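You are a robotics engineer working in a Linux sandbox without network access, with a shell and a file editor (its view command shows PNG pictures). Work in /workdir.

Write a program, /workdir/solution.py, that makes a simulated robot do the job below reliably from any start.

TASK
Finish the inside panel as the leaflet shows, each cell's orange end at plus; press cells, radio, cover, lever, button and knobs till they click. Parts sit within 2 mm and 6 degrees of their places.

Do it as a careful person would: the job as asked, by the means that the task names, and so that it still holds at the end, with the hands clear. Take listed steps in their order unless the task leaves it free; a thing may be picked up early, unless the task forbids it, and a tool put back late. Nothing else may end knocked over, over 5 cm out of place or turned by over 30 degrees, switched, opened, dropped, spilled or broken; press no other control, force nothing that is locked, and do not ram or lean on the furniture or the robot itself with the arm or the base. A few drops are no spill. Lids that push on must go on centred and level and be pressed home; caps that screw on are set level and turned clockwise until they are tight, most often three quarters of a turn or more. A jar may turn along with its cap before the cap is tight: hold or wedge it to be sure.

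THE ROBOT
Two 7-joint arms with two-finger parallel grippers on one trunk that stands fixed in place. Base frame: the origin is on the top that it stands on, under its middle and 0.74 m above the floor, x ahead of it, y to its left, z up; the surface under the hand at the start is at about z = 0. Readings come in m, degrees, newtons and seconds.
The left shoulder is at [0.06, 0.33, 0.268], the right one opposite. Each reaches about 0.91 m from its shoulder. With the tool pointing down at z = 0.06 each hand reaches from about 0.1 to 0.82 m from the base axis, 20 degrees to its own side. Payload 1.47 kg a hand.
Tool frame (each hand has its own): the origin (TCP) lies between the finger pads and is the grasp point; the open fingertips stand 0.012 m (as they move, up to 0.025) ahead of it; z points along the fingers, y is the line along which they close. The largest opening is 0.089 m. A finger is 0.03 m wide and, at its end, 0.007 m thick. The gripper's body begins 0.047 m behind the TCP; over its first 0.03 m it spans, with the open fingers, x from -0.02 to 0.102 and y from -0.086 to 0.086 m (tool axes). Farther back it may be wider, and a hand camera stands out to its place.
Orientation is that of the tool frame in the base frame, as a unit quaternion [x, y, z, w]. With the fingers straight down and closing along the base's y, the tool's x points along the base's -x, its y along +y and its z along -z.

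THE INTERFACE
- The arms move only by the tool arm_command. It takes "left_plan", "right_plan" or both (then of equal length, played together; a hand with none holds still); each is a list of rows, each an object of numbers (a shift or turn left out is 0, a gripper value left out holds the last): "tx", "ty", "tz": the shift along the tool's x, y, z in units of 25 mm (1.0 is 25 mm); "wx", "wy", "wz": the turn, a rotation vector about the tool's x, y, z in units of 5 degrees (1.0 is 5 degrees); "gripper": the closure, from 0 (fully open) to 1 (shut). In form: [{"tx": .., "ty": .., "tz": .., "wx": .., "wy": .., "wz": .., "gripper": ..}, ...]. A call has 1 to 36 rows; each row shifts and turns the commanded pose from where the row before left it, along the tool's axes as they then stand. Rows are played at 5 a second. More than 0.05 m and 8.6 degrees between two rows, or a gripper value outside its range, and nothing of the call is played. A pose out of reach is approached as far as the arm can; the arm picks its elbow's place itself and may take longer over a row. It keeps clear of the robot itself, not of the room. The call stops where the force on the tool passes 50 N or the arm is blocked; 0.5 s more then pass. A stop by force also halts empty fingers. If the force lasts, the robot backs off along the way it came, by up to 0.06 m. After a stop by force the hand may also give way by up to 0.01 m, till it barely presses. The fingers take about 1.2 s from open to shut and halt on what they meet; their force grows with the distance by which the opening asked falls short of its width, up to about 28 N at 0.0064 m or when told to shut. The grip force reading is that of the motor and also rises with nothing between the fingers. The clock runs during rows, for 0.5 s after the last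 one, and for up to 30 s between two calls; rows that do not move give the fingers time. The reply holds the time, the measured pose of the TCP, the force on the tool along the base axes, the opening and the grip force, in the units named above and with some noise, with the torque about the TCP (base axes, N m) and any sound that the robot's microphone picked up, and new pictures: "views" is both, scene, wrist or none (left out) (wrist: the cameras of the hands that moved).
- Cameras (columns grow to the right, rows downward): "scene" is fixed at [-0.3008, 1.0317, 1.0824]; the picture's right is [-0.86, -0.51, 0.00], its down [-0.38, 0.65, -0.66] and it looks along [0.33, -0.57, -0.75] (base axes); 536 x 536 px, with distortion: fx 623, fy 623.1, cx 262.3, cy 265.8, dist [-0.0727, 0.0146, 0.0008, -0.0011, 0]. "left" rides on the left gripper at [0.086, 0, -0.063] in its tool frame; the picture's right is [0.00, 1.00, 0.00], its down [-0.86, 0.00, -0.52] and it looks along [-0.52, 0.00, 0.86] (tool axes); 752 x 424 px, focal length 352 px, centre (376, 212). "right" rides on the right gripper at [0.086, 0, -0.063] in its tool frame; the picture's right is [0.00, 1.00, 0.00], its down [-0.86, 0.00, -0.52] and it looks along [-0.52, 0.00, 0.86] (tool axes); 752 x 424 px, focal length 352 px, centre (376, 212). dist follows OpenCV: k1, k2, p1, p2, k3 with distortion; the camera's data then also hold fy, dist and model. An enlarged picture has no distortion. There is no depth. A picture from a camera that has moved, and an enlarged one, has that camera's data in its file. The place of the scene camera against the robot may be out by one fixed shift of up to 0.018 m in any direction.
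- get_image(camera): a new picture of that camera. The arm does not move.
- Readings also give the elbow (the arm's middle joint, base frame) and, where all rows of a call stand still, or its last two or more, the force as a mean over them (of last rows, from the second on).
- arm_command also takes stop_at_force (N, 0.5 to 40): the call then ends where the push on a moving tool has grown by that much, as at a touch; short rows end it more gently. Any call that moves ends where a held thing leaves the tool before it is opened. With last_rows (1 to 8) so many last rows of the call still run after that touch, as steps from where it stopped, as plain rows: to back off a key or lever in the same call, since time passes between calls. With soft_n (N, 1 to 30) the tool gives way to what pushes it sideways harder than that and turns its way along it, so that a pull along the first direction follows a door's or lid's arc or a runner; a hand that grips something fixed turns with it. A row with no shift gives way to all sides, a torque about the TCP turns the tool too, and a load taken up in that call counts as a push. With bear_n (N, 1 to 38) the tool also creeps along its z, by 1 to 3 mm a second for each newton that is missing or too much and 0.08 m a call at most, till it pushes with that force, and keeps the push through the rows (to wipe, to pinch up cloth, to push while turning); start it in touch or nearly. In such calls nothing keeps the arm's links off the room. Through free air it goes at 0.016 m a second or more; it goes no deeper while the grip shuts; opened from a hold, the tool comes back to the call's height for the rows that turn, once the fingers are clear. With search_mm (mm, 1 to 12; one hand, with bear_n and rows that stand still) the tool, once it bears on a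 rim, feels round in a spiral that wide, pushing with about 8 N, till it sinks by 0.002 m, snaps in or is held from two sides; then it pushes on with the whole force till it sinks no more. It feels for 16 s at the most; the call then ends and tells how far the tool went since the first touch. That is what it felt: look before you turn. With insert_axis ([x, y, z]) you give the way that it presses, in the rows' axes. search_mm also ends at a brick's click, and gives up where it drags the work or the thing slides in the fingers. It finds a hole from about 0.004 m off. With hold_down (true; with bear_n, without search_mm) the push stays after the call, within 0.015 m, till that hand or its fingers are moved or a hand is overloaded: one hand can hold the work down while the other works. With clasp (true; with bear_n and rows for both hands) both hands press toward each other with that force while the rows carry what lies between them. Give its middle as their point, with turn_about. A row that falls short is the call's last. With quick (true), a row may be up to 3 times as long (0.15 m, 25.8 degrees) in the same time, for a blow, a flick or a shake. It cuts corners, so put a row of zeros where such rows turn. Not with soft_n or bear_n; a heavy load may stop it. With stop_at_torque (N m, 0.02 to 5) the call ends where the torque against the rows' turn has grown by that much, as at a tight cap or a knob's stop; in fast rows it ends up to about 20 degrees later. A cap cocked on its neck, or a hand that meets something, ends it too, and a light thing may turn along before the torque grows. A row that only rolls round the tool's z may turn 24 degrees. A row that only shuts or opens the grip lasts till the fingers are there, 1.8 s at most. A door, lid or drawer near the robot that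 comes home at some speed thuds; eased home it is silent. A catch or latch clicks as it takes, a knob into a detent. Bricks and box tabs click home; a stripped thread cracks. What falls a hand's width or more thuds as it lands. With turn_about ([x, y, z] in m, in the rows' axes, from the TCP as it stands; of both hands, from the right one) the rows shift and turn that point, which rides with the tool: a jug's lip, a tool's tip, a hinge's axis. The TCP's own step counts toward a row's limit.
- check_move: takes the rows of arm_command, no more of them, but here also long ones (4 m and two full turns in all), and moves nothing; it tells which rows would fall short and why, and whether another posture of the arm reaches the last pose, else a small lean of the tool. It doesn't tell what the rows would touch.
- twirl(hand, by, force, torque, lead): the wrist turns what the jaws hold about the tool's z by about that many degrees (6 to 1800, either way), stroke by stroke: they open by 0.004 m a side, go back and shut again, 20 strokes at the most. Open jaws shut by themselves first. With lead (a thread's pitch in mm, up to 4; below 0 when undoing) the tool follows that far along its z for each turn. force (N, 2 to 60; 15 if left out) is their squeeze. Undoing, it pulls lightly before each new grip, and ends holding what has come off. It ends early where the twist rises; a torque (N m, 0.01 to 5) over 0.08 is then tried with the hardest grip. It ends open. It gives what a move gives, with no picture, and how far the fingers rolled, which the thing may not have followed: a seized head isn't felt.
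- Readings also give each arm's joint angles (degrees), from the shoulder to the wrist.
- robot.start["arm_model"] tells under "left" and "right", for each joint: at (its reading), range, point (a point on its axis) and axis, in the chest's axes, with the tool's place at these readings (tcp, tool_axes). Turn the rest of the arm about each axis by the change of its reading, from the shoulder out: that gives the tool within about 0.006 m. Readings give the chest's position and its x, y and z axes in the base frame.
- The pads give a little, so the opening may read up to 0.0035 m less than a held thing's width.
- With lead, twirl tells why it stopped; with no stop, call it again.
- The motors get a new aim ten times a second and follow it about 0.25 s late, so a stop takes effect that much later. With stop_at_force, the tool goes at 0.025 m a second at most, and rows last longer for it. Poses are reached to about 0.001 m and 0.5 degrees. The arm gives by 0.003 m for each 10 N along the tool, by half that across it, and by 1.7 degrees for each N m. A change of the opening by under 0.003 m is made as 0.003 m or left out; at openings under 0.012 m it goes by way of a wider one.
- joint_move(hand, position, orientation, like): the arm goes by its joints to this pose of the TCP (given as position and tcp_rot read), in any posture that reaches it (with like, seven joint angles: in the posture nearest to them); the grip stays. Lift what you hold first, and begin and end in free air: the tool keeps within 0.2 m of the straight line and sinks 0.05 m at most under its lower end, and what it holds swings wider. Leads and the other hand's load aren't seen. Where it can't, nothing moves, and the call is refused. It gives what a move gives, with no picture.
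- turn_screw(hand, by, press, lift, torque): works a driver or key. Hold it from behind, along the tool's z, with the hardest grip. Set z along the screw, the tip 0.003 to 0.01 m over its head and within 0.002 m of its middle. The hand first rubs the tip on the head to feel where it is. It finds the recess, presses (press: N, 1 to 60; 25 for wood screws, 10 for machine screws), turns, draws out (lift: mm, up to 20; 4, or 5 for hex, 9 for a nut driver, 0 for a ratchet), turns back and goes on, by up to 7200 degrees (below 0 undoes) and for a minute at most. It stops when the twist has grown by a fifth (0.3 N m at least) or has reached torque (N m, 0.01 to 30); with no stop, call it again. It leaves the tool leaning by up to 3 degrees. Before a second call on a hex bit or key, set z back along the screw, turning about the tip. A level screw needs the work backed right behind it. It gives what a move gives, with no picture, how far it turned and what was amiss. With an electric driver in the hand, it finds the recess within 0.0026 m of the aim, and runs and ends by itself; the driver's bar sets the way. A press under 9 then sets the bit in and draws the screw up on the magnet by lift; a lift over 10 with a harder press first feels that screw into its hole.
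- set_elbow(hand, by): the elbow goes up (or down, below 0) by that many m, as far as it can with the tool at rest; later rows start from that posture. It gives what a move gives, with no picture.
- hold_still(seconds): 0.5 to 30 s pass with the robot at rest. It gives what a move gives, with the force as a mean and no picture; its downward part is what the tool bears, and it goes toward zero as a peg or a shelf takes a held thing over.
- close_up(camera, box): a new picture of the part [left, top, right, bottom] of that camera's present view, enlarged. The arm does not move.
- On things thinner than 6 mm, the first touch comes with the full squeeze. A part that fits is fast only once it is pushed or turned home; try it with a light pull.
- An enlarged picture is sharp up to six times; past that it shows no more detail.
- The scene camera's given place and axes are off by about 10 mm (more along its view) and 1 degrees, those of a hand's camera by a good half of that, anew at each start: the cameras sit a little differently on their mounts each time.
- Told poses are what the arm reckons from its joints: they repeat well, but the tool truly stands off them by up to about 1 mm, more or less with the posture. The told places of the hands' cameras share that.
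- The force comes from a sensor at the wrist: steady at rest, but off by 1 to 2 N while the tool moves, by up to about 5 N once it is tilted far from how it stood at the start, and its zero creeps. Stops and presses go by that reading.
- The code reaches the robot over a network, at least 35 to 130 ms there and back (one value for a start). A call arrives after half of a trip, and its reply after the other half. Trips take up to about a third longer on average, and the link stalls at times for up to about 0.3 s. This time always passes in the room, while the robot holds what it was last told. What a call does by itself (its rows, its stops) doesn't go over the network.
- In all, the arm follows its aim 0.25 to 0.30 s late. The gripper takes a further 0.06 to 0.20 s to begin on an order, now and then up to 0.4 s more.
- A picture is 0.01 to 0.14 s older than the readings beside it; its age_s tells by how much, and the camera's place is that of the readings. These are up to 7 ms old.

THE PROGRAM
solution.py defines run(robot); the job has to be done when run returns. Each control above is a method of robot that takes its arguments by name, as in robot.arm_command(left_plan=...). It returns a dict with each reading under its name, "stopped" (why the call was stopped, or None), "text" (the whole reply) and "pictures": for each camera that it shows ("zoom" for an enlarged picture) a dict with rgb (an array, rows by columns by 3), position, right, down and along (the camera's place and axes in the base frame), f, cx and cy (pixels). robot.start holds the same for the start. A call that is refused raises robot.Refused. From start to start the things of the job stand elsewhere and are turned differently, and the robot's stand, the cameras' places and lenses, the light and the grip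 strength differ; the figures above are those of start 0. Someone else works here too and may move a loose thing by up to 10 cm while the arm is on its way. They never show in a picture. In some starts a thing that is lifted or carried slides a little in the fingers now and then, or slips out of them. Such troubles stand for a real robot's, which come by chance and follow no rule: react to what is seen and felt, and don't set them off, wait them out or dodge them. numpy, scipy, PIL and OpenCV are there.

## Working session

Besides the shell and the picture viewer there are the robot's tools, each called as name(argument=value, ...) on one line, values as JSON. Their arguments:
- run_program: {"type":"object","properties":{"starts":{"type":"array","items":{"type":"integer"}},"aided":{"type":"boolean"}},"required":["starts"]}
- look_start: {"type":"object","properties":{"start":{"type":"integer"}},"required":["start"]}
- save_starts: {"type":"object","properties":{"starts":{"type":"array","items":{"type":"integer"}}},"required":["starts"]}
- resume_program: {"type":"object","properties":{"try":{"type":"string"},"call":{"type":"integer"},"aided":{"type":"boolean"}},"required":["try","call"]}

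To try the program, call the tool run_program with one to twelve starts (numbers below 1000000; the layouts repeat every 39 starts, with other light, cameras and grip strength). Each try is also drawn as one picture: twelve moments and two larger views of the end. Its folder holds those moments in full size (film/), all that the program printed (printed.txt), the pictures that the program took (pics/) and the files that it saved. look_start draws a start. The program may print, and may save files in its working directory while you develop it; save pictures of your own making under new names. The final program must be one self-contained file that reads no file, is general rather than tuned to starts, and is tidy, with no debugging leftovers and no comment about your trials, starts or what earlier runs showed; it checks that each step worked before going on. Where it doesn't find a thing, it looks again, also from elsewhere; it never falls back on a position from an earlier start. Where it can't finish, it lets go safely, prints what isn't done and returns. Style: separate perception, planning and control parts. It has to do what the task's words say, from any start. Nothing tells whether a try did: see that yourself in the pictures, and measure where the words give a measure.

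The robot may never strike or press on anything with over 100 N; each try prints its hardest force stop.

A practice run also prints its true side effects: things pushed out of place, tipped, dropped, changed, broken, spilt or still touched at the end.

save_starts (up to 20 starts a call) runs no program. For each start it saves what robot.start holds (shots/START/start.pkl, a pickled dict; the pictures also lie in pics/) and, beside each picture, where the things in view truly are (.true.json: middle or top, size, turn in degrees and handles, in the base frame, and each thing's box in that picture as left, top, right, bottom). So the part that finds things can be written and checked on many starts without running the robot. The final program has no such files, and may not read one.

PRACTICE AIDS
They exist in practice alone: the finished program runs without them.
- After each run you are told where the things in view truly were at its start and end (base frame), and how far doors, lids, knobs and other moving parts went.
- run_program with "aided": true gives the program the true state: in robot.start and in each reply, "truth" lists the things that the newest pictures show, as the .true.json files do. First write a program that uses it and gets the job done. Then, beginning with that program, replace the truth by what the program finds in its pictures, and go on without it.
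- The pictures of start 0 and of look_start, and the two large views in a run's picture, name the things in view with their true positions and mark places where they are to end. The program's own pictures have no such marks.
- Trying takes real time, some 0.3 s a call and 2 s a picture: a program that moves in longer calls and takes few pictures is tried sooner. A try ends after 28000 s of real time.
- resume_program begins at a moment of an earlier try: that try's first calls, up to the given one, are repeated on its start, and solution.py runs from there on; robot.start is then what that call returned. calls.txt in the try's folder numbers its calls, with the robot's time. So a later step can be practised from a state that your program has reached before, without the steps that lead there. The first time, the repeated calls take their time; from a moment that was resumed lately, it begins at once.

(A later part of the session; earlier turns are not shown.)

```bash
cd /workdir && cat src/b3_arm.py src/b4_world.py src/c1_fit.py
```

```text
# ======================================================================================
# Models: the arms
# ======================================================================================

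FOLDED = np.array([0, 0, 0, 180, 0, 0, 0.0])

# Chains of balls (x, y, z, radius) round each link of the folded arm, measured from its foot.
LINK_CHAINS = [
    [[(0, 0, 20, 48), (0, 0, 140, 48)], [(-50, 0, 35, 30), (-70, 0, 35, 28)]],
    [[(0, 0, 170, 48), (0, 0, 268, 50), (0, 45, 268, 48)]],
    [[(0, 70, 268, 50), (0, 70, 385, 50), (0, 0, 385, 48)]],
    [[(0, 0, 420, 44), (0, 0, 480, 44), (52, 25, 561, 46), (52, -20, 561, 44)]],
    [[(52, -62, 561, 46), (130, -62, 525, 44), (130, -62, 425, 44), (130, 0, 425, 44)]],
    [[(130, 0, 385, 41), (130, 0, 218, 41)]],
    [[(130, 58, 218, 42), (206, 10, 210, 42), (206, 0, 150, 42)]],
]
# The same for the hand, in the tool frame.
HAND_CHAINS = [
    [(0, 0, -140, 42), (2, 0, -85, 40)], [(2, -35, -72, 32), (2, 35, -72, 32)], [(-42, 0, -103, 28)],
    [(45, 0, -112, 22), (92, 0, -82, 29)],
]


def ball_chain(stations, pitch=24.0):
    stations = np.array(stations, float)
    runs = [np.linspace(a, b, int(norm(b[:3] - a[:3]) / pitch) + 2)[1:] for a, b in zip(stations, stations[1:])]
    return np.concatenate([stations[:1], *runs])


def hand_balls(gap):
    """Balls (x, y, z, radius) that cover the hand, in the tool frame."""
    out, tip = gap / 2, tip_reach(gap)
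    fingers = [(x, side * (out + y), z, radius) for side in (1, -1) for x, y, z, radius in (
        (8, 4, tip - 8, 12), (-8, 4, tip - 8, 12), (0, 6, tip - 26, 19), (0, 12, tip - 48, 21), (0, 22, -62, 24))]
    return np.concatenate([ball_chain(chain) for chain in HAND_CHAINS] + [fingers])


class Arm:
    """Forward and inverse kinematics for many postures at once."""

    def __init__(self, model, chest):
        self.limits = np.array(model['range'], float)
        self.zero = np.array(model['at'], float)
        self.points = carry(chest, np.array(model['point']) * 1000)
        self.axes = unit(np.array(model['axis']) @ chest[:3, :3].T)
        axes = Rotation.from_matrix(np.array(model['tool_axes']).T).as_matrix()
        self.tool_at_zero = chest @ pose(np.array(model['tcp']) * 1000, axes)
        self.foot = self.points[0] * [1, 1, 0]
        self.sense = np.sign(self.axes[0, 2])
        unfold = [inverse(link) @ shift(*self.foot) for link in self.links(FOLDED[None])[0]]
        chains = [(k, ball_chain(chain)) for k, link in enumerate(LINK_CHAINS) for chain in link]
        self.link_of = np.concatenate([[k] * len(balls) for k, balls in chains])
        self.centres = np.concatenate([carry(unfold[k], balls[:, :3]) for k, balls in chains])
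        self.radii = np.concatenate([balls[:, 3] for _, balls in chains])

    def links(self, postures):
        """How each link (the foot first) has moved from the reference posture: (n, 8, 4, 4)."""
        angles = np.radians(postures - self.zero)
        links = np.tile(np.eye(4), (len(postures), 8, 1, 1))
        for k, (axis, point) in enumerate(zip(self.axes, self.points)):
            cross = np.cross(np.eye(3), axis)
            sin, cos = np.sin(angles[:, k, None, None]), np.cos(angles[:, k, None, None])
            joint = links[:, k + 1]
            joint[:, :3, :3] += sin * cross + (1 - cos) * (cross @ cross)
            joint[:, :3, 3] = point - joint[:, :3, :3] @ point
            links[:, k + 1] = links[:, k] @ joint
        return links

    def tool(self, postures):
        return (self.links(np.atleast_2d(postures))[:, 7] @ self.tool_at_zero).reshape(*np.shape(postures)[:-1], 4, 4)

    def balls(self, postures, on_tool):
        """Centres (n, m, 3), radii and link numbers of the balls round the arm and of those on its tool."""
        links = self.links(postures)
        link_of = np.r_[self.link_of, np.full(len(on_tool), 7)]
        centres = np.r_[self.centres, carry(self.tool_at_zero, on_tool[:, :3])]
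        moved = links[:, link_of]
        centres = np.einsum('nmij,mj->nmi', moved[..., :3, :3], centres) + moved[..., :3, 3]
        return centres, np.r_[self.radii, on_tool[:, 3]], link_of

    def solve(self, targets, seeds, rounds=30, relax=0.3):
        """Postures near the seeds for the tool poses, relaxed toward an upright elbow, and whether they reach."""
        q = np.array(seeds, float)
        for count in range(rounds + 1):
            links = self.links(q)
            tools = links[:, 7] @ self.tool_at_zero
            spin = Rotation.from_matrix(targets[..., :3, :3] @ tools[:, :3, :3].transpose(0, 2, 1)).as_rotvec()
            error = np.c_[(targets[..., :3, 3] - tools[:, :3, 3]) / 300, spin]
            if count == rounds:
                return q, (norm(error) < 0.004) & (self.slack(q) > 3)
            axes = np.einsum('nkij,kj->nki', links[:, :7, :3, :3], self.axes)
            points = np.einsum('nkij,kj->nki', links[:, :7, :3, :3], self.points) + links[:, :7, :3, 3]
            columns = np.concatenate([np.cross(axes, tools[:, None, :3, 3] - points) / 300, axes], axis=2)
            rows = columns.transpose(0, 2, 1)
            wish = 3 * (np.clip(q, self.limits[:, 0] + 20, self.limits[:, 1] - 20) - q) - q * [0, 0, 1, 0, 0, 0, 0]
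            wish = np.radians(wish) * relax * (count < rounds - 5)
            effort = np.linalg.solve(rows @ columns + 0.002 * np.eye(6), error[..., None] - rows @ wish[..., None])
            step = np.degrees(wish + (columns @ effort)[..., 0])
            q += step * np.minimum(1, 25 / np.maximum(np.abs(step).max(axis=1, keepdims=True), 1e-9))
            q[:, ::2] = (q[:, ::2] + 180) % 360 - 180
            q[:, 1::2] = np.clip(q[:, 1::2], *self.limits[1::2].T)

    def slack(self, postures):
        """Angle left to the nearest joint limit."""
        return np.minimum(postures - self.limits[:, 0], self.limits[:, 1] - postures).min(axis=-1)
# ======================================================================================
# Models: what is known of the table
# ======================================================================================

@dataclass(eq=False)
class Thing:
    shape: Shape
    pose: np.ndarray
    kind: Kind = None
    home: bool = False

    @property
    def middle(self):
        return carry(self.pose, self.shape.middle)


@dataclass(eq=False)
class Load:
    """A part in the fingers, with its pose in the tool's frame."""
    kind: Kind
    in_tool: np.ndarray
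    width: float


class World:
    def __init__(self, start):
        chest = pose(np.array(start['chest position']) * 1000, np.array(start['chest axes']).T)
        self.arms = {hand: Arm(start['arm_model'][hand], chest) for hand in ('left', 'right')}
        self.things = [Thing(MAST, np.eye(4))] + [Thing(ARM_FOOT, shift(*arm.foot)) for arm in self.arms.values()]
        self.housing = None
        self.postures, self.gaps, self.loads = {}, {}, {hand: None for hand in self.arms}

    def besides(self, *things):
        return [thing for thing in self.things if thing not in things]

    def loose(self, kind):
        return [thing for thing in self.things if thing.kind is kind and not thing.home]


# ======================================================================================
# Perception: pictures and the fitting of shapes to them
# ======================================================================================

class View:
    """A hand camera's picture with the pose of the tool and of the camera (x to the right, y down, z along)."""

    def __init__(self, picture, tcp, mount):
        axes = Rotation.from_matrix(np.array([picture[k] for k in ('right', 'down', 'along')]).T).as_matrix()
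        self.tool = pose(tcp, axes @ CAMERA[:3, :3].T)
        self.pose = self.tool @ mount
        self.focal = float(picture['f'])
        self.centre = np.array([picture['cx'], picture['cy']]) - 0.5
        self.rgb = np.asarray(picture['rgb'])
        self.size = np.array(self.rgb.shape[1::-1])
        self.blockers = []

    def tone(self):
        return 255 * (self.rgb.astype(np.float32) / 255) ** 0.7

    def colour(self):
        """For each pixel, in logarithms: how much bluer than red it is, how poor in green, and how bright."""
        levels = np.log(cv2.GaussianBlur(self.rgb.astype(np.float32), (0, 0), 1.5) + 8)
        return levels @ np.array([[-1, 1, 1 / 3], [0, -2, 1 / 3], [1, 1, 1 / 3]], np.float32)

    def placed(self, T):
        """The same picture as if the camera had this pose, with nothing in the way."""
        view = copy.copy(self)
        view.pose, view.blockers = T, []
        return view

    @property
    def eye(self):
        return self.pose[:3, 3]

    def depth(self, points):
        return (points - self.eye) @ self.pose[:3, 2]

    def project(self, points):
        local = (points - self.eye) @ self.pose[:3, :3]
        return local[..., :2] / np.maximum(local[..., 2:], 1.0) * self.focal + self.centre

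    def rays(self, pixels):
        flat = (np.asarray(pixels, float) - self.centre) / self.focal
        return np.concatenate([flat, np.ones_like(flat[..., :1])], axis=-1) @ self.pose[:3, :3].T

    def on_level(self, pixels, z):
        rays = self.rays(pixels)
        return self.eye + rays * ((z - self.eye[2]) / np.minimum(rays[..., 2:], -1e-3))

    def holds(self, pixels, margin=0.0):
        return ((pixels >= margin) & (pixels <= self.size - 1 - margin)).all(axis=-1)

    def blocked(self, points, skin=-0.5):
        """Whether one of the shapes known to be in the picture hides each point."""
        hidden = np.zeros(len(points), bool)
        for shape, T in self.blockers:
            back = inverse(T)
            hidden |= shape.hides(carry(back, points), carry(back, self.eye), skin)
        return hidden

    def cover(self, placed, margin=0.0, shrink=1):
        """The pixels that the (shape, pose) pairs cover, with a margin in mm, in a picture so many times smaller."""
        mask = np.zeros(self.size[::-1] // shrink, np.uint8)
        for shape, T in placed:
            for solid in shape.solids:
                corners = carry(inverse(self.pose) @ T, solid.corners)
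                front, back = corners[corners[:, 2] > 30], corners[corners[:, 2] <= 30, None]
                cuts = front + (back - front) * (front[:, 2:] - 30) / (front[:, 2:] - back[..., 2:])
                corners = np.r_[front, cuts.reshape(-1, 3)]
                if margin:
                    corners = (corners[:, None] + at_height(circle(2 * margin, 8), 0)).reshape(-1, 3)
                if len(corners):
                    pixels = (corners[:, :2] / corners[:, 2:] * self.focal + self.centre + 0.5) / shrink - 0.5
                    cv2.fillConvexPoly(mask, cv2.convexHull((pixels * 4).round().astype(np.int32)), 1, shift=2)
        return mask > 0

    @staticmethod
    def sample(image, pixels):
        grid = pixels.reshape(len(pixels), -1, 2).astype(np.float32)
        values = cv2.remap(image, grid[..., 0], grid[..., 1], cv2.INTER_LINEAR, borderMode=cv2.BORDER_REPLICATE)
        return values.reshape(*pixels.shape[:-1], *image.shape[2:])

    def edges_near(self, pixels, normals, reach, keep=5):
        """Offsets (pixels along the normals) and weights of the strongest edges near each pixel."""
        offsets = np.arange(-int(reach) - 4, int(reach) + 4.1, 0.5)
        along = normals[:, ::-1] * [1, -1]
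        lines = pixels[:, None] + offsets[:, None] * normals[:, None]
        profile = sum(self.sample(self.tone, lines + k * along[:, None]) for k in (-2, -1, 0, 1, 2)) / 5
        slope = 2 * norm(ndimage.gaussian_filter1d(profile, 1.4, axis=1, order=1))
        before, here, after = slope[:, 5:-7], slope[:, 6:-6], slope[:, 7:-5]
        broad = ndimage.minimum_filter1d(slope, 13, axis=1)[:, 6:-6]
        strength = np.where((here > before) & (here >= after), np.maximum(here - broad - 1.0, 0), 0)
        place = offsets[6:-6] + 0.25 * (before - after) / np.minimum(before - 2 * here + after, -1e-6)
        best = np.argsort(-strength, axis=1)[:, :keep]
        strength = np.take_along_axis(strength, best, axis=1)
        return np.take_along_axis(place, best, axis=1), strength / (strength + 3.0)


@dataclass
class Fit:
    pose: np.ndarray
    support: float              # share of the edges in sight that the pictures confirm
    outline: float              # the same for the outline alone
    information: np.ndarray     # how firmly the pictures hold the pose


def edge_evidence(view, shape, T, frame, reach, most):
    """For the edge points in sight: how they move with the frame, and the picture's edges near them (mm)."""
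    index, rim = shape.seen_from(carry(inverse(T), view.eye))
    points = carry(T, shape.points[index])
    usable = np.flatnonzero(view.holds(view.project(points), 4) & (view.depth(points) > 20))
    usable = usable[~view.blocked(points[usable])]
    usable = usable[np.linspace(0, len(usable) - 1, min(most, len(usable))).astype(int)]
    index, rim, points = index[usable], rim[usable], points[usable]
    pixels = view.project(points)
    along = view.project(points + shape.tangents[index] @ T[:3, :3].T * 0.1) - pixels
    scale = view.focal / view.depth(points)
    usable = norm(along) > 0.02 * scale
    if usable.sum() < 6:
        return None
    rim, points, pixels, scale = rim[usable], points[usable], pixels[usable], scale[usable]
    normals = unit(along[usable])[:, ::-1] * [1, -1]
    motions = [np.broadcast_to(axis, points.shape) for axis in frame[:3, :3].T]
    motions += [np.radians(np.cross(axis, points - frame[:3, 3])) for axis in frame[:3, :3].T]
    rates = np.array([((view.project(points + 0.01 * m) - pixels) * normals).sum(axis=1) for m in motions]).T
    offsets, weights = view.edges_near(pixels, normals, np.clip(reach * np.median(scale), 3, 70))
    return rates * 100 / scale[:, None], offsets / scale[:, None], weights, 1 / scale, rim


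def fit_shape(sights, start, spread, frame=None, reach=3.0, most=400):
    """Moves a shape until its edges lie on those of the pictures.

    sights lists (view, shape) or (view, shape, offset), the offset leading from the fitted pose to the
    shape's pose in that view. spread tells how far the start may be off along and about the frame's axes.
    """
    spread = np.maximum(np.asarray(spread, float), 1e-4)
    local = np.eye(4) if frame is None else inverse(start) @ frame
    random = np.random.default_rng(0)
    T, total = start, np.zeros(6)
    while True:
        found = [edge_evidence(view, shape, (offset[0] if offset else np.eye(4)) @ T,
                               (offset[0] if offset else np.eye(4)) @ T @ local, 1.5 * reach, most)
                 for view, shape, *offset in sights]
        found = [item for item in found if item]
        if not found:
            return Fit(start, 0.0, 0.0, np.zeros((6, 6)))
        rates, offsets, weights, pixel, rim = (np.concatenate(column) for column in zip(*found))
        fine = np.hypot(0.08, 0.45 * pixel)
        steps = np.zeros((1, 6))
        if reach > 0.5:
            steps = random.normal(size=(400, 6)) * spread
            motion = np.sqrt(((steps @ rates.T) ** 2).mean(axis=1))
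            steps *= np.minimum(1, random.uniform(0.1, 0.8, 400) * reach / np.maximum(motion, 1e-6))[:, None]
            steps[0] = 0
        for width, count in zip(np.geomspace(max(reach / 4, 0.1), max(reach / 12, 0.05), 7), (24, 16, 12, 8, 6, 4, 1)):
            sigma = np.maximum(width, fine)
            error = offsets - (steps @ rates.T)[..., None]
            near = weights * np.exp(-0.5 * (error / sigma[:, None]) ** 2)
            merit = near.max(axis=2).sum(axis=1) - 1.5 * (((total + steps) / spread) ** 2).sum(axis=1)
            best = np.argsort(-merit)[:count]
            steps, error, near = steps[best], error[best], near[best]
            share = near.max(axis=2) / sigma ** 2
            pull = (near ** 3 * error).sum(axis=2) / np.maximum((near ** 3).sum(axis=2), 1e-30)
            information = (rates.T * share[:, None]) @ rates / 3
            gradient = (share * pull) @ rates / 3 - (total + steps) / spread ** 2
            steps = steps + np.linalg.solve(information + np.diag(spread ** -2), gradient[..., None])[..., 0]
        T = T @ local @ twist(steps[0]) @ inverse(local)
        total += steps[0]
        if reach <= 0.35:
            agree = (weights * np.exp(-0.5 * (error[0] / np.hypot(0.15, 1.5 * fine)[:, None]) ** 2)).max(axis=1)
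            return Fit(T, agree.mean(), agree[rim].mean() if rim.any() else 0.0, information[0])
        reach = max(reach / 2.2, 0.35)
```

```bash
cd /workdir && cat src/c2_chart.py src/d1_grips.py src/d2_room.py
```

```text
# ======================================================================================
# Perception: a chart of the table, the furniture on it and the patches that may be parts
# ======================================================================================

MAT_SPREAD, BOARD_SPREAD = np.array([0.13, 0.07, 0.5]), np.array([0.2, 0.16, 1.0])


def find_mount(views, gaps):
    """The camera's true pose on its hand, from pictures of the fingers at several gaps."""
    sights = [(view.placed(CAMERA), finger_shape(round(gap, 1), True)) for view, gap in zip(views, gaps)]
    fit = max((fit_shape(sights, CAMERA @ shift(0, y, z) @ inverse(CAMERA), (7, 7, 10, 0.7, 0.7, 0.7), CAMERA, 9, 150)
               for y in (-6, 6) for z in (-15, 0, 15)), key=lambda fit: fit.support)
    fit = fit_shape(sights, fit.pose, (2, 2, 2, 0.6, 0.6, 0.6), fit.pose @ CAMERA, 1.5)
    return inverse(fit.pose) @ CAMERA, fit.support


def unlike(view, ground, spread):
    """How far each pixel's colour is from that of the ground around it; under 1 it counts as ground."""
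    if ground.sum() < 200:
        return np.full(ground.shape, 9.0)
    colour, ground = view.colour[::4, ::4], ground[::4, ::4]
    usual = background = np.median(colour[ground], axis=0)
    for tolerance in (2.2, 1.0):
        weight = (ground & (norm((colour - background) / spread) < tolerance))[..., None]
        sums = cv2.GaussianBlur(np.dstack([colour * weight, weight]).astype(np.float32), (0, 0), 8)
        background = (sums[..., :3] + 0.002 * usual) / (sums[..., 3:] + 0.002)
    return norm((view.colour - cv2.resize(background, view.size)) / spread)


def foreign(view, things):
    """How far each pixel is from looking like the mat or like one of the boards."""
    boards = view.cover([(thing.shape, thing.pose) for thing in things if thing.shape in BOARDS], 3)
    blue = view.colour[..., 0] > 0.35
    from_mat = unlike(view, blue & ~boards, MAT_SPREAD)
    return np.where(boards, np.minimum(from_mat, unlike(view, boards & ~blue, BOARD_SPREAD)), from_mat)


@dataclass(eq=False)
class Patch:
    """Something on the table that isn't yet known: its outline, and the share of it that has each hue."""
    outline: np.ndarray
    hues: dict

    @property
    def place(self):
        return np.r_[cv2.minAreaRect(self.outline)[0], 10.0]

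    @property
    def size(self):
        return np.sort(cv2.minAreaRect(self.outline)[1])

    def misfit(self, kind):
        """How unlikely it is to be a part of this kind."""
        size = np.sort(kind.shape.high - kind.shape.low)[1:]
        return norm(np.log((self.size + 4) / (size + 4))) * 3 + sum(
            abs(min(share * 4, 1) - (hue in kind.hues)) for hue, share in self.hues.items())


class Chart:
    """The table from above as some views show it, leaving out what the given things explain."""
    PITCH, CORNER, SIZE = 2.0, np.array([-200, -960]), (510, 960)

    def __init__(self, views, things, level=8.0):
        places = np.stack(np.indices(self.SIZE), axis=-1) * self.PITCH + self.CORNER
        places = np.dstack([places, np.full(self.SIZE, level)])
        self.seen, self.strange = np.zeros(self.SIZE), np.zeros(self.SIZE)
        self.hues = {hue: np.zeros(self.SIZE) for hue in HUES}
        for view in views:
            known = [(thing.shape, thing.pose) for thing in things if thing.shape not in BOARDS]
            pixels = view.project(places)
            free = view.sample((~view.cover(known + view.blockers, 4)).astype(np.float32), pixels) > 0.99
            weight = (free & view.holds(pixels, 2)) * unit(view.eye - places)[..., 2] ** 4
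            strange = np.clip(view.sample(foreign(view, things).astype(np.float32), pixels) - 0.6, 0, 1) * weight
            self.seen += weight
            self.strange += strange
            for hue, total in self.hues.items():
                total += HUES[hue](view.sample(view.colour, pixels)) * strange
        self.share = self.strange / np.maximum(self.seen, 1e-6)
        self.bare = (self.seen > 0) & (self.share < 0.3)

    def place(self, cells):
        return np.asarray(cells) * self.PITCH + self.CORNER

    def inside(self, outline):
        cells = ((outline - self.CORNER) / self.PITCH).round().astype(np.int32)
        return cv2.fillConvexPoly(np.zeros(self.SIZE, np.uint8), cv2.convexHull(cells[:, ::-1].copy()), 1) > 0

    def table(self):
        """The outline of the mat."""
        regions, _ = ndimage.label(ndimage.binary_opening(self.bare, iterations=4))
        areas = np.bincount(regions.ravel())[1:]
        places = self.place(np.argwhere(np.isin(regions, 1 + np.flatnonzero(areas > 0.1 * areas.max()))))
        return places[ConvexHull(places).vertices]

    def patches(self, table):
        strange = (self.share > 0.55) & ndimage.binary_erosion(self.inside(table), iterations=3)
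        strange = ndimage.binary_opening(ndimage.binary_closing(strange), np.ones((3, 3)))
        regions, count = ndimage.label(strange)
        found = []
        for region in (regions == k for k in range(1, count + 1)):
            if region.sum() * self.PITCH ** 2 > 110:
                outline = cv2.convexHull(self.place(np.argwhere(region)).astype(np.float32))[:, 0]
                found.append(Patch(outline, {hue: total[region].sum() / self.strange[region].sum()
                                             for hue, total in self.hues.items()}))
        return found


def best_rectangle(evidence, size, rim=12):
    """Where on the chart a rectangle with evidence inside and none around it lies best."""
    small = cv2.resize(evidence.astype(np.float32), None, fx=0.5, fy=0.5, interpolation=cv2.INTER_AREA)
    pitch, best = 2 * Chart.PITCH, (-np.inf, None)
    half = int(norm(np.add(size, 2 * rim)) / 2 / pitch) + 1
    grid = np.stack(np.mgrid[-half:half + 1, -half:half + 1], axis=-1) * pitch
    for angle in range(-90, 90, 3):
        beyond = (np.abs(grid @ turn(Z, angle)[:2, :2]) - np.divide(size, 2)).max(axis=-1)
        inner, ring = beyond < 0, (beyond >= 0) & (beyond < rim)
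        border = inner & (beyond > -rim)
        scores = cv2.filter2D(small, -1, inner / inner.sum() + 0.5 * (border / border.sum() - ring / ring.sum()),
                              borderType=cv2.BORDER_CONSTANT)
        cell = np.unravel_index(scores.argmax(), scores.shape)
        if scores[cell] > best[0]:
            best = scores[cell], shift(*(np.multiply(cell, pitch) + Chart.PITCH / 2 + Chart.CORNER)) @ turn(Z, angle)
    return best


def find_furniture(views, fixed):
    """The table's outline, and the easel, the fixture and the two boards as things, as far as they are found."""
    chart = Chart(views, fixed, level=5)
    table = chart.table()
    evidence = np.where(chart.inside(table), np.where(chart.seen > 0, 2 * chart.share - 1, 0), -0.2)
    things = []
    for shape, height in ((EASEL, 0), (FIXTURE, HOUSING_TOP), (PARTS_BOARD, 0), (CELL_BOARD, 0)):
        score, T = best_rectangle(evidence, (shape.high - shape.low)[:2])
        fits = []
        for angle in (0, 180):
            start = T @ turn(Z, angle) @ shift(*-shape.middle[:2], height)
            if shape is not EASEL or start[0, 0] > 0:
                sights = [(view, HOUSING if shape is FIXTURE else shape) for view in views]
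                fits.append(fit_shape(sights, start, (6, 6, 0.5, 0.1, 0.1, 2), reach=10))
        fit = max(fits, key=lambda fit: fit.support)
        if score > 0.8:
            things += [Thing(shape, fit.pose)] + [Thing(HOUSING, fit.pose)] * (shape is FIXTURE)
            evidence[chart.inside(carry(fit.pose, shape.corners)[:, :2])] = -1
    return table, things
# ======================================================================================
# Planning: the ways to hold a part
# ======================================================================================

@dataclass(eq=False)
class Grip:
    tool: np.ndarray            # the tool's pose in the part's frame
    width: float
    cost: float = 0.0


def grips_on(pinch, body, hub, bite):
    """Every way in which the pads cover enough of the pinch's faces while the hand stays off the body."""
    faces = lattice((-pinch.half[0], 0, -pinch.half[1]), (pinch.half[0], 0, pinch.half[1]), 1.5)
    body, hub = carry(inverse(pinch.frame), body), carry(inverse(pinch.frame), hub)
    beside = np.abs(body[:, 1]) - pinch.width / 2
    for angle in pinch.leans:
        lean = turn(Y, angle)
        face, solid = faces @ lean[:3, :3], body @ lean[:3, :3]
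        side = np.abs(face[:, 0]).max() + 16
        asides = [sign * (side - inside) for inside in (7, 12, 20, 32) for sign in (1, -1) if side > inside + 4]
        for aside in [0.0] + asides:
            inset = 15 - np.abs(face[:, 0] - aside)
            under = np.abs(solid[:, 0] - aside) < 17
            in_plate, in_bar = under & (beside > 0.3) & (beside < 11), under & (beside > 7) & (beside < 18)
            deepest = min(solid[in_plate, 2].min(initial=99) - 0.8, solid[in_bar, 2].min(initial=99) + 5,
                          solid[:, 2].min() + 45)
            if inset.max() < 2:
                continue
            first = face[inset >= 2, 2].min()
            for tip in np.unique(np.minimum(first + bite + np.array([0, 1.2, 2.5, 4, 6, 9, 13, 19]), deepest)):
                covered = np.minimum(inset + 1, tip - face[:, 2])
                patch = face[covered >= 0.25 * bite]
                if covered.max() < bite - 0.1 or (span := norm(np.ptp(patch, axis=0))) < 2:
                    continue
                arm = norm((patch.mean(axis=0) - hub @ lean[:3, :3])[[0, 2]])
                cost = 4 * bite / min(covered.max(), 3 * bite) + 8 / min(span, 20) + 0.06 * (arm + abs(aside))
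                tool = pinch.frame @ lean @ shift(aside, 0, tip - tip_reach(pinch.width))
                yield Grip(tool, pinch.width, pinch.cost + cost)
                yield Grip(tool @ turn(Z, 180), pinch.width, pinch.cost + cost)


@functools.cache
def grips_of(kind):
    body = np.r_[kind.filling, kind.shape.points[::3]]
    hub = kind.axis * (kind.filling.mean(axis=0) @ kind.axis)
    grips = (grip for pinch in kind.pinches for grip in grips_on(pinch, body, hub, kind.bite))
    return sorted(grips, key=lambda grip: grip.cost)


def wider(width, by):
    return min(width + by, FULL_GAP)


def side_by_side(giving, taking):
    """Whether a second hand can come and take the part with its grip, and the first one leave."""
    between = inverse(giving.tool) @ taking.tool
    givers = hand_boxes(giving.width, wider(giving.width, 8))
    fingers, rest = hand_skin(taking.width, wider(taking.width, 8))
    for step, backs in ((23, [(0, 0)]), (2, [(0, 0), (0, 15), (0, 40), (15, 0), (40, 0)])):
        for giver_back, taker_back in backs:
            T = shift(z=giver_back) @ between @ shift(z=-taker_back)
            near, far = carry(T, fingers[::step]), carry(T, rest[::step])
            if (box_distance(givers[0], near) < 3 or box_distance(givers[1], near) < 8
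                    or box_distance(givers[0], far) < 8 or box_distance(givers[1], far) < 20):
                return False
    return True
# ======================================================================================
# Planning: free room for the hands and ways for the arms
# ======================================================================================

OTHER = {'left': 'right', 'right': 'left'}
SIDE = {'left': 1, 'right': -1}
JOINT_WEIGHTS = np.array([1, 1, 0.8, 0.8, 0.5, 0.5, 0.3])
GUARD = np.array([14, 26, 32, 26, 26, 26, 26, 0])       # the room that the robot itself keeps round each link


class Relief:
    """The heights of the things on the table, one for each square millimetre."""
    CORNER, SIZE = np.array([-300, -1000]), np.array([1200, 2000])

    def __init__(self, things, finger_room):
        heights = np.zeros(self.SIZE, np.float32)
        for thing in things:
            for solid in thing.shape.solids:
                cells = self.cell(carry(thing.pose, solid.corners))
                (x0, y0), (x1, y1) = cells.min(axis=0), cells.max(axis=0) + 1
                places = np.stack(np.mgrid[x0:x1, y0:y1], axis=-1) + self.CORNER
                heights[x0:x1, y0:y1] = np.maximum(heights[x0:x1, y0:y1], solid.roof(thing.pose, places))
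        self.heights = heights
        self.for_fingers = cv2.dilate(heights, np.ones((2 * finger_room + 1,) * 2)) + 0.4
        self.for_body = cv2.dilate(heights, np.ones((13, 13))) + 6

    def cell(self, points):
        return np.clip((points[..., :2] - self.CORNER + 0.5).astype(int), 0, self.SIZE - 1)

    def over(self, heights, points):
        """How far each point lies above the given heights."""
        cells = self.cell(points)
        return points[..., 2] - heights[cells[..., 0], cells[..., 1]]

    def admits(self, tool, gap, opened, back=60):
        """Whether the hand has room at this pose and on its straight way there."""
        fingers, rest = hand_skin(gap, opened)
        tools = np.array([tool @ shift(z=-way) for way in np.linspace(0, back, 1 if tool[2, 2] < -0.99 else 5)])
        return all(self.over(heights, carry(tools, points)).min() > 0 for heights, points in (
            (self.for_fingers, fingers[::17]), (self.for_body, rest), (self.for_fingers, fingers)))

    def may_admit(self, tools, gaps):
        """A quick first test of many tool poses by their fingertips alone."""
        tips = block((-13.5, 0, 13.5), (-1, 1), (1,)) * np.c_[np.ones(len(gaps)), gaps / 2 + 3, tip_reach(gaps)][:, None]
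        return self.over(self.for_fingers, carry(tools, tips)).min(axis=-1) > 0


def hull_planes(thing):
    """The planes of a few simple convex hulls round a thing."""
    hulls = [thing.shape] if thing.kind else thing.shape.solids
    for hull in hulls:
        planes = getattr(hull, 'planes', ())
        if not 0 < len(planes) <= 10:
            planes = np.c_[np.r_[np.eye(3), -np.eye(3)], np.r_[-hull.corners.max(axis=0), hull.corners.min(axis=0)]]
        yield planes @ inverse(thing.pose)


def load_balls(kind, in_tool):
    """Balls round a part in the fingers."""
    centres = carry(in_tool, lattice(kind.shape.low + 3, kind.shape.high - 3, 25))
    return np.c_[centres, np.full(len(centres), 7)]


class Space:
    """The room of one arm among the things on the table, for one or more postures of the other arm."""

    def __init__(self, arm, on_tool, things, others):
        self.arm, self.on_tool = arm, on_tool
        self.other_centres, radii, links = others
        self.other_radii = radii + GUARD[links]
        hulls = [planes for thing in things if thing.shape is not ARM_FOOT for planes in hull_planes(thing)]
        self.planes = np.concatenate(hulls).astype(np.float32)
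        self.firsts = np.cumsum([0] + [len(planes) for planes in hulls[:-1]])

    def clearance(self, postures, hand_too=True):
        """The least free distance for each posture of the other arm and of this; the hand may be left to a relief."""
        centres, radii, links = self.arm.balls(postures, self.on_tool)
        centres = centres.astype(np.float32)
        moving, hand = (links >= 2) & (hand_too | (links < 7)), links == 7
        heights = centres[:, moving] @ self.planes[:, :3].T + self.planes[:, 3]
        world = np.minimum(np.maximum.reduceat(heights, self.firsts, axis=2).min(axis=2), centres[:, moving, 2])
        least = (world - radii[moving]).min(axis=1)
        for inner, outer, guard in ((links <= 1, links >= 5, 0), (links <= 2, hand, 1), (np.isin(links, (3, 4)), hand, 0)):
            guarded = (radii + guard * GUARD[links])[inner]
            least = np.minimum(least, ball_gap(centres[:, inner], guarded, centres[:, outer], radii[outer]))
        return np.minimum(least, [ball_gap(centres, radii, other[None], self.other_radii) for other in self.other_centres])

    def postures(self, tools):
        """For each tool pose a few postures, shape (n, k, 7), and whether they reach it."""
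        arm, tools = self.arm, np.asarray(tools)
        wrists = tools[:, :3, 3] - 200 * tools[:, :3, 2] - arm.foot
        bearing = np.degrees(np.arctan2(wrists[:, 1], wrists[:, 0])) * arm.sense
        styles = np.array([(0, 10, 0, 120, 0, 70, 0), (0, 10, 0, 120, 100, 80, 0), (0, 10, 0, 120, -100, 80, 0),
                           (50, 20, -50, 140, 0, 60, 0), (-50, 20, 50, 140, 0, 60, 0),
                           (20, -20, -20, 150, 150, -60, 0), (-20, -20, 20, 150, -150, -60, 0)])
        seeds = (styles + bearing[:, None, None] * np.eye(7)[0]).reshape(-1, 7)
        targets = np.repeat(tools, len(styles), axis=0)
        turned = arm.tool(seeds)[:, :3, :3].transpose(0, 2, 1) @ targets[:, :3, :3]
        roll = np.arctan2(turned[:, 1, 0] - turned[:, 0, 1], turned[:, 0, 0] + turned[:, 1, 1])
        seeds[:, 6] = np.degrees(roll) * arm.sense
        postures, reached = arm.solve(targets, seeds)
        return postures.reshape(len(tools), -1, 7), reached.reshape(len(tools), -1)

    def strain(self, postures):
        """How far a posture is from an easy one."""
        return (np.abs(postures[..., 2]) / 60 + np.abs(postures[..., 4]) / 120
                + np.maximum(0, 22 - self.arm.slack(postures)) / 8 + np.maximum(0, 45 - postures[..., 3]) / 15)

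    def stands(self, ways, hand_too=False):
        """For each list of tool poses: the postures along it, their cost (infinite where none do), and which
        of the other arm's postures suits them best."""
        ways = np.asarray(ways)
        postures, usable = self.postures(ways[:, 0])
        which = np.nonzero(usable)[0]
        paths, costs, rests = np.zeros((*ways.shape[:2], 7)), np.full(len(ways), np.inf), np.zeros(len(ways), int)
        if not len(which):
            return paths, costs, rests
        steps, least = [postures[usable]], np.full((len(self.other_centres), len(which)), np.inf)
        for k in range(ways.shape[1]):
            if k:
                step, reached = self.arm.solve(ways[which, k], steps[-1], rounds=10, relax=0)
                least[:, ~reached | (np.abs(step - steps[0]).max(axis=1) > 45)] = 0
                steps.append(step)
            least = np.minimum(least, self.clearance(steps[-1], hand_too))
        steps = np.stack(steps, axis=1)
        tight = np.where(least > 6, np.maximum(0, 30 - least) / 8 + np.arange(len(least))[:, None] / 4, np.inf)
        cost = self.strain(steps).max(axis=1) + tight.min(axis=0)
        for k in np.flatnonzero(cost < np.inf):
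            if cost[k] < costs[which[k]]:
                paths[which[k]], costs[which[k]], rests[which[k]] = steps[k], cost[k], tight[:, k].argmin()
        return paths, costs, rests

    def route(self, start, goal, margin=25.0):
        """Postures to pass, by straight lines in the joints, from start to goal; None if no way is found."""
        ends = np.array([start, goal])
        at_ends = self.clearance(ends)[0]

        def free(postures):
            away = np.abs(postures[:, None] - ends) @ JOINT_WEIGHTS
            return self.clearance(postures)[0] > np.minimum(margin, (at_ends - 2 + away / 2).min(axis=1))

        def open_line(a, b):
            line = np.linspace(a, b, int(np.abs(b - a) @ JOINT_WEIGHTS / 2) + 3)
            places = self.arm.tool(line)[:, :3, 3]
            chord = np.linspace(places[0], places[-1], len(line))
            plain = norm(places - chord).max() < 150 and places[:, 2].min() > places[[0, -1], 2].min() - 35
            return plain and free(line[::6]).all() and free(line).all()

        if open_line(start, goal):
            return [goal]
        random = np.random.default_rng(0)
        shares = np.clip(random.uniform(-0.3, 1.3, (400, 1)), 0, 1)
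        scatter = random.uniform(0, 1, (400, 1)) ** 2 * random.normal((0, -25, 0, -15, 0, 15, 0), 30, (400, 7))
        raised, _ = self.arm.solve(np.array([shift(z=z) @ tool for z in (50, 120, 220) for tool in self.arm.tool(ends)]),
                                   np.tile(ends, (3, 1)), relax=0)
        nodes = np.r_[raised, (raised[::2] + raised[1::2]) / 2, start + shares * (goal - start) + scatter]
        nodes = np.r_[ends, nodes[free(nodes) & (self.arm.slack(nodes) > 4)]]
        lengths, checked = norm((nodes[:, None] - nodes) * JOINT_WEIGHTS) ** 1.1 + 25, set()
        for _ in range(400):
            before = dijkstra(lengths, indices=0, return_predecessors=True)[1]
            path = [1]
            while path[0] > 0:
                path.insert(0, before[path[0]])
            if path[0] < 0:
                break
            for a, b in zip(path, path[1:]):
                if (a, b) not in checked and not open_line(nodes[a], nodes[b]):
                    lengths[a, b] = lengths[b, a] = 0
                    break
                checked.add((a, b))
            else:
                return list(nodes[path[1:]])
        return self.route(start, goal, margin / 2) if margin > 15 else None


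def ball_gap(centres, radii, others, other_radii):
    """The least distance between two sets of balls, for each of n pairs of sets."""
    squares = ((centres ** 2).sum(axis=2)[..., None] + (others ** 2).sum(axis=2)[:, None]
               - 2 * centres @ others.transpose(0, 2, 1))
    return (np.sqrt(np.maximum(squares, 0)) - radii[:, None] - other_radii).min(axis=(1, 2))
```

```bash
cd /workdir && cat src/d3_moves.py src/e1_rig.py
```

```text
# ======================================================================================
# Planning: which hand takes a part, how, and whether it passes it to the other
# ======================================================================================

APPROACH, LIFT, HOVER = 60.0, 55.0, 30.0
EXCHANGE_COST = 7.0


@dataclass(eq=False)
class Stand:
    """One hand at the part: where the part is, and the arm's posture before it goes straight there."""
    hand: str
    grip: Grip
    part: np.ndarray
    opened: float
    before: np.ndarray = None
    rest: np.ndarray = None     # the posture of the other arm meanwhile
    cost: float = 0.0
    short: float = 0.0          # how far above its seat the fingers have to let the part go

    @property
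    def tool(self):
        return self.part @ self.grip.tool


class Planner:
    def __init__(self, world):
        self.world = world
        self.refused = []       # (hand, tool pose) that turned out not to work

    def rests(self, hand):
        """Postures in which an idle arm is out of the way, the usual one first."""
        swing = SIDE[hand] * self.world.arms[hand].sense
        return np.array([[swing * out, -8, 0, 108, 0, 64, 0] for out in (85, 35, 125)], float)

    def on_tool(self, hand, gap=None):
        load = self.world.loads[hand]
        balls = hand_balls(self.world.gaps[hand] if gap is None else gap)
        return np.r_[balls, load_balls(load.kind, load.in_tool)] if load else balls

    def space(self, hand, others=None, gap=None):
        """The room of an arm while the other stands as it does, or in one of the given postures."""
        other = OTHER[hand]
        others = self.world.postures[other][None] if others is None else others
        return Space(self.world.arms[hand], self.on_tool(hand, gap), self.world.things,
                     self.world.arms[other].balls(others, self.on_tool(other)))

    def allowed(self, hand, tool):
        return not any(hand == whose and all(np.less(apart(tool, bad), (12, 10))) for whose, bad in self.refused)

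    def reachable(self, hand, stands, way):
        """Those of the stands that the arm can take up along way(stand), its last pose coming first."""
        foot = self.world.arms[hand].foot
        stands = [stand for stand in stands if norm(stand.tool[:2, 3] - foot[:2]) < 900 and self.allowed(hand, stand.tool)]
        if not stands:
            return []
        rests = self.rests(OTHER[hand])
        space = self.space(hand, rests, max(stand.opened for stand in stands))
        done = [replace(stand, hand=hand, before=path[-1], rest=rests[rest], cost=stand.cost + cost)
                for stand, path, cost, rest in zip(stands, *space.stands([way(stand) for stand in stands])) if cost < np.inf]
        return sorted(done, key=lambda stand: stand.cost)

    def take_options(self, thing, grips):
        """The grips whose fingertips have room at the part as it lies, as stands, the most promising first."""
        relief = Relief(self.world.besides(thing), finger_room=1)
        tools = thing.pose @ np.array([grip.tool for grip in grips])
        tilts = tilt_of(-tools[:, :3, 2])
        usable = (tilts < 65) & relief.may_admit(tools, np.array([grip.width for grip in grips]))
        stands = [Stand('', grips[k], thing.pose, 0.0, cost=grips[k].cost + tilts[k] / 20 + (tilts[k] / 45) ** 4)
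                  for k in np.flatnonzero(usable)]
        return relief, sorted(stands, key=lambda stand: stand.cost)

    def takes(self, relief, options, hands, wanted=lambda stand: True, batch=16):
        """Yields lists of stands in which the hands can take the part, one stand for each way of turning the tool."""
        seen, found = set(), []
        for stand in options:
            key = (stand.grip.tool[:3, :3] * 5).round().astype(int).tobytes()
            if key in seen:
                continue
            width = stand.grip.width
            by = next((by for by in (14, 9, 5) if relief.admits(stand.tool, width, wider(width, by), APPROACH)), 0)
            if by and wanted(stand):
                seen.add(key)
                found.append(replace(stand, opened=wider(width, by), cost=stand.cost + 6 / by))
            if len(found) == batch:
                yield [taken for hand in hands for taken in self.reachable(hand, found, self.way_to_take)]
                found = []
        yield [taken for hand in hands for taken in self.reachable(hand, found, self.way_to_take)]

    @staticmethod
    def way_to_take(stand):
        return [stand.tool, shift(z=LIFT) @ stand.tool, stand.tool @ shift(z=-APPROACH)]

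    def put_options(self, kind, seat, grips):
        """For each grip the stands in which the fingertips have room when the part is about to go home."""
        relief = Relief(self.world.things, finger_room=0)
        held, widths = np.array([grip.tool for grip in grips]), np.array([grip.width for grip in grips])
        options = {}
        for part in seat @ kind.turns[::3 if kind is BUTTON else 1]:
            tools = shift(z=kind.loose[-1]) @ part @ held
            tilts = tilt_of(-tools[:, :3, 2])
            for k in np.flatnonzero((tilts < 47) & relief.may_admit(tools, widths)):
                cost = grips[k].cost + tilts[k] / 7 + (tilts[k] / 33) ** 4
                options.setdefault(grips[k], []).append(Stand('', grips[k], part, wider(widths[k], 4), cost=cost))
        return relief, options

    @staticmethod
    def lowest(kind, relief, stand):
        """The stand with the lowest height at which the hand has room to let the part go, or None."""
        for short in kind.loose:
            if relief.admits(shift(z=short) @ stand.tool, stand.grip.width, stand.opened, 30):
                return replace(stand, short=short, cost=stand.cost + (short - kind.loose[0]) / 2)
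        return None

    def puts(self, kind, relief, stands, hand):
        stands = [stand for stand in (self.lowest(kind, relief, stand) for stand in stands) if stand]
        return self.reachable(hand, stands, lambda stand: [shift(z=z) @ stand.tool for z in (stand.short, kind.lead + HOVER)])

    def best_puts(self, kind, relief, options, hand, count=10):
        """The best stands at the seat for one hand, with grips that differ."""
        stands = sorted(itertools.chain(*options.values()), key=lambda stand: stand.cost)
        found = {}
        for k in range(0, min(len(stands), 480), 60):
            for stand in self.puts(kind, relief, stands[k:k + 60], hand):
                found.setdefault(stand.grip, stand)
            if len(found) >= count:
                break
        return sorted(found.values(), key=lambda stand: stand.cost)[:3 * count]

    def plan_take(self, thing, seat):
        """The stand in which to take a part so that it can reach its seat, or None."""
        kind, grips = thing.kind, grips_of(thing.kind)
        relief, options = self.take_options(thing, grips)
        at_seat, put_options = self.put_options(kind, seat, grips)
        best = None
        direct = sorted((stand for stand in options if stand.grip in put_options),
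                        key=lambda stand: stand.cost + min(put.cost for put in put_options[stand.grip]))
        for takes in itertools.islice(self.takes(relief, direct, OTHER, lambda stand: any(
                self.lowest(kind, at_seat, put) for put in put_options[stand.grip])), 8):
            for hand in OTHER:
                mine = {take.grip: take for take in takes if take.hand == hand}
                for put in self.puts(kind, at_seat, [put for grip in mine for put in put_options[grip]], hand):
                    cost = mine[put.grip].cost + put.cost
                    if not best or cost < best.cost:
                        best = replace(mine[put.grip], cost=cost)
            if best:
                break
        if best and best.cost < 2 * grips[0].cost + EXCHANGE_COST + 4:
            return best
        for hand in OTHER:
            for put in self.best_puts(kind, at_seat, put_options, OTHER[hand])[:12]:
                worth = [stand for stand in options if not best or stand.cost + put.cost + EXCHANGE_COST < best.cost]
                for takes in itertools.islice(self.takes(relief, worth[:1500], [hand],
                                                         lambda stand: side_by_side(stand.grip, put.grip)), 4):
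                    cost = takes[0].cost + put.cost + EXCHANGE_COST if takes else np.inf
                    if cost < (best.cost if best else np.inf):
                        best = replace(takes[0], cost=cost)
                    if takes:
                        break
        return best or next((min(takes, key=lambda stand: stand.cost)
                             for takes in self.takes(relief, options, OTHER) if takes), None)

    def plan_put(self, hand, seat):
        """The stand in which this hand brings its load to the seat, or None."""
        load = self.world.loads[hand]
        grip = Grip(inverse(load.in_tool), load.width)
        relief, options = self.put_options(load.kind, seat, [grip])
        return next(iter(self.puts(load.kind, relief, options.get(grip, []), hand)), None)

    def plan_exchange(self, hand, seat):
        """Two stands, the giver's and the taker's, that bring the load nearer to its seat; or None."""
        load, other = self.world.loads[hand], OTHER[hand]
        giving, grips = Grip(inverse(load.in_tool), load.width), grips_of(load.kind)
        relief, options = self.put_options(load.kind, seat, grips)
        beside = {grip: options[grip] for grip in list(options)[:600] if side_by_side(giving, grip)}
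        final = (put.grip for put in self.best_puts(load.kind, relief, beside, other))

        def interim():
            returns = self.best_puts(load.kind, relief, options, hand)[:8]
            return (grip for grip in grips[:6000] if side_by_side(giving, grip)
                    and any(side_by_side(grip, put.grip) for put in returns))

        for takings in (lambda: final, interim):
            for taking in itertools.islice(takings(), 6):
                if stands := self.meeting(hand, giving, taking):
                    return stands
        return None

    def meeting(self, hand, giving, taking):
        """Where in the air two hands can hold a part together."""
        other, random = OTHER[hand], np.random.default_rng(len(self.refused))
        parts = np.tile(np.eye(4), (6000, 1, 1))
        parts[:, :3, :3] = Rotation.random(len(parts), random_state=random).as_matrix()
        parts[:, :3, 3] = random.uniform((200, -200, 130), (360, 200, 300), (len(parts), 3))
        ease = sum((parts @ grip.tool)[:, :3, 2] @ (0.3, -0.8 * SIDE[whose], -1)
                   for whose, grip in ((hand, giving), (other, taking)))
        parts = parts[np.argsort(-ease)[:150]]
        paths, costs = {}, parts[:, 2, 3] / 100
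        for whose, grip in ((hand, giving), (other, taking)):
            space = self.space(whose, self.rests(OTHER[whose])[:1], wider(grip.width, 10))
            ways = [[part @ grip.tool, part @ grip.tool @ shift(z=-APPROACH)] for part in parts]
            paths[whose], cost, _ = space.stands(ways, hand_too=True)
            costs = costs + np.where([self.allowed(whose, way[0]) for way in ways], cost, np.inf)
        for k in np.argsort(costs)[:np.isfinite(costs).sum()]:
            balls = [self.world.arms[whose].balls(paths[whose][k][:1], hand_balls(FULL_GAP)) for whose in (hand, other)]
            if all(ball_gap(centres[:, links < 7], radii[links < 7], *rest[:2]) > 40
                   for (centres, radii, links), rest in (balls, balls[::-1])):
                return (Stand(hand, giving, parts[k], wider(giving.width, 8), paths[hand][k][0], self.rests(other)[0]),
                        Stand(other, taking, parts[k], wider(taking.width, 8), paths[other][k][1]))
        return None
# ======================================================================================
# Control: the robot's commands
# ======================================================================================

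class Setback(Exception):
    """A step did not go as planned; it may be tried again."""


class Rig:
    """The robot in millimetres and poses. It keeps the world's record of the arms up to date."""

    def __init__(self, robot, world):
        self.robot, self.world = robot, world
        self.mounts = {hand: CAMERA for hand in OTHER}
        self.readings = {}
        self.note(robot.start)

    def note(self, reply):
        self.readings.update(reply)
        for hand in OTHER:
            self.world.postures[hand] = np.array(self.readings[f'{hand}_joint angles'], float)
            self.world.gaps[hand] = float(np.clip(self.readings[f'{hand}_finger_gap'] * 1000, 0, FULL_GAP))

    def call(self, control, **arguments):
        try:
            reply = getattr(self.robot, control)(**arguments)
        except self.robot.Refused as refusal:
            raise Setback(f'the robot refused {control}: {refusal}') from None
        self.note(reply)
        return reply

    def tool(self, hand):
        rotation = Rotation.from_quat(self.readings[f'{hand}_tcp_rot']).as_matrix()
        return pose(np.array(self.readings[f'{hand}_position']) * 1000, rotation)

    def force(self, hand):
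        return np.array(self.readings[f'{hand}_contact_force'], float)

    @staticmethod
    def rows(start, target, step):
        """Rows that lead straight from one pose to another, each of at most step mm."""
        way = untwist(inverse(start) @ target)
        count = int(max(norm(way[:3]) / step, norm(way[3:]) / min(step, 8))) + 1
        poses = [start @ twist(way * k / count) for k in range(count + 1)]
        return [dict(zip(('tx', 'ty', 'tz', 'wx', 'wy', 'wz'), (untwist(inverse(a) @ b) / np.repeat((25, 5), 3)).tolist()))
                for a, b in zip(poses, poses[1:])]

    def play(self, hand, rows, **options):
        for k in range(0, len(rows), 36):
            reply = self.call('arm_command', **{f'{hand}_plan': rows[k:k + 36]}, **options)
            if reply['stopped']:
                break
        return reply

    def slide(self, hand, target, step=20.0, pause=0, **options):
        return self.play(hand, self.rows(self.tool(hand), target, step) + [{}] * pause, **options)

    def set_gap(self, hand, gap, pause=0):
        return self.play(hand, [{'gripper': float(np.clip(1 - gap / FULL_GAP, 0, 1))}] + [{}] * pause)

    def swing(self, hand, posture, halvings=2):
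        """Goes straight in the joints; a way that the robot refuses as a whole is gone in halves."""
        tool = self.world.arms[hand].tool(posture)
        try:
            return self.call('joint_move', hand=hand, position=(tool[:3, 3] / 1000).tolist(), like=posture.tolist(),
                             orientation=Rotation.from_matrix(tool[:3, :3]).as_quat().tolist())
        except Setback:
            if not halvings:
                raise
        reply = self.swing(hand, (self.world.postures[hand] + posture) / 2, halvings - 1)
        return reply if reply['stopped'] else self.swing(hand, posture, halvings - 1)

    def look(self, hand, points=None, margin=4.0):
        """A picture from the hand's camera, enlarged to show the given points with a margin round them."""
        if points is None:
            picture = self.call('get_image', camera=hand)['pictures'][hand]
        else:
            local = carry(inverse(self.tool(hand) @ self.mounts[hand]), points)
            depth = np.maximum(local[:, 2:], 20)
            pixels = np.concatenate([(local[:, :2] + side * margin) / depth for side in (1, -1)]) * FOCAL + PICTURE / 2
            low, high = np.clip([pixels.min(axis=0), pixels.max(axis=0)], 0, PICTURE)
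            half = PICTURE / 2 * np.clip(((high - low) / PICTURE).max(), 1 / 6, 1)
            middle = np.clip((low + high) / 2, half, PICTURE - half)
            box = np.r_[middle - half, middle + half].round().astype(int).tolist()
            picture = self.call('close_up', camera=hand, box=box)['pictures']['zoom']
        return View(picture, self.tool(hand)[:3, 3], self.mounts[hand])
```

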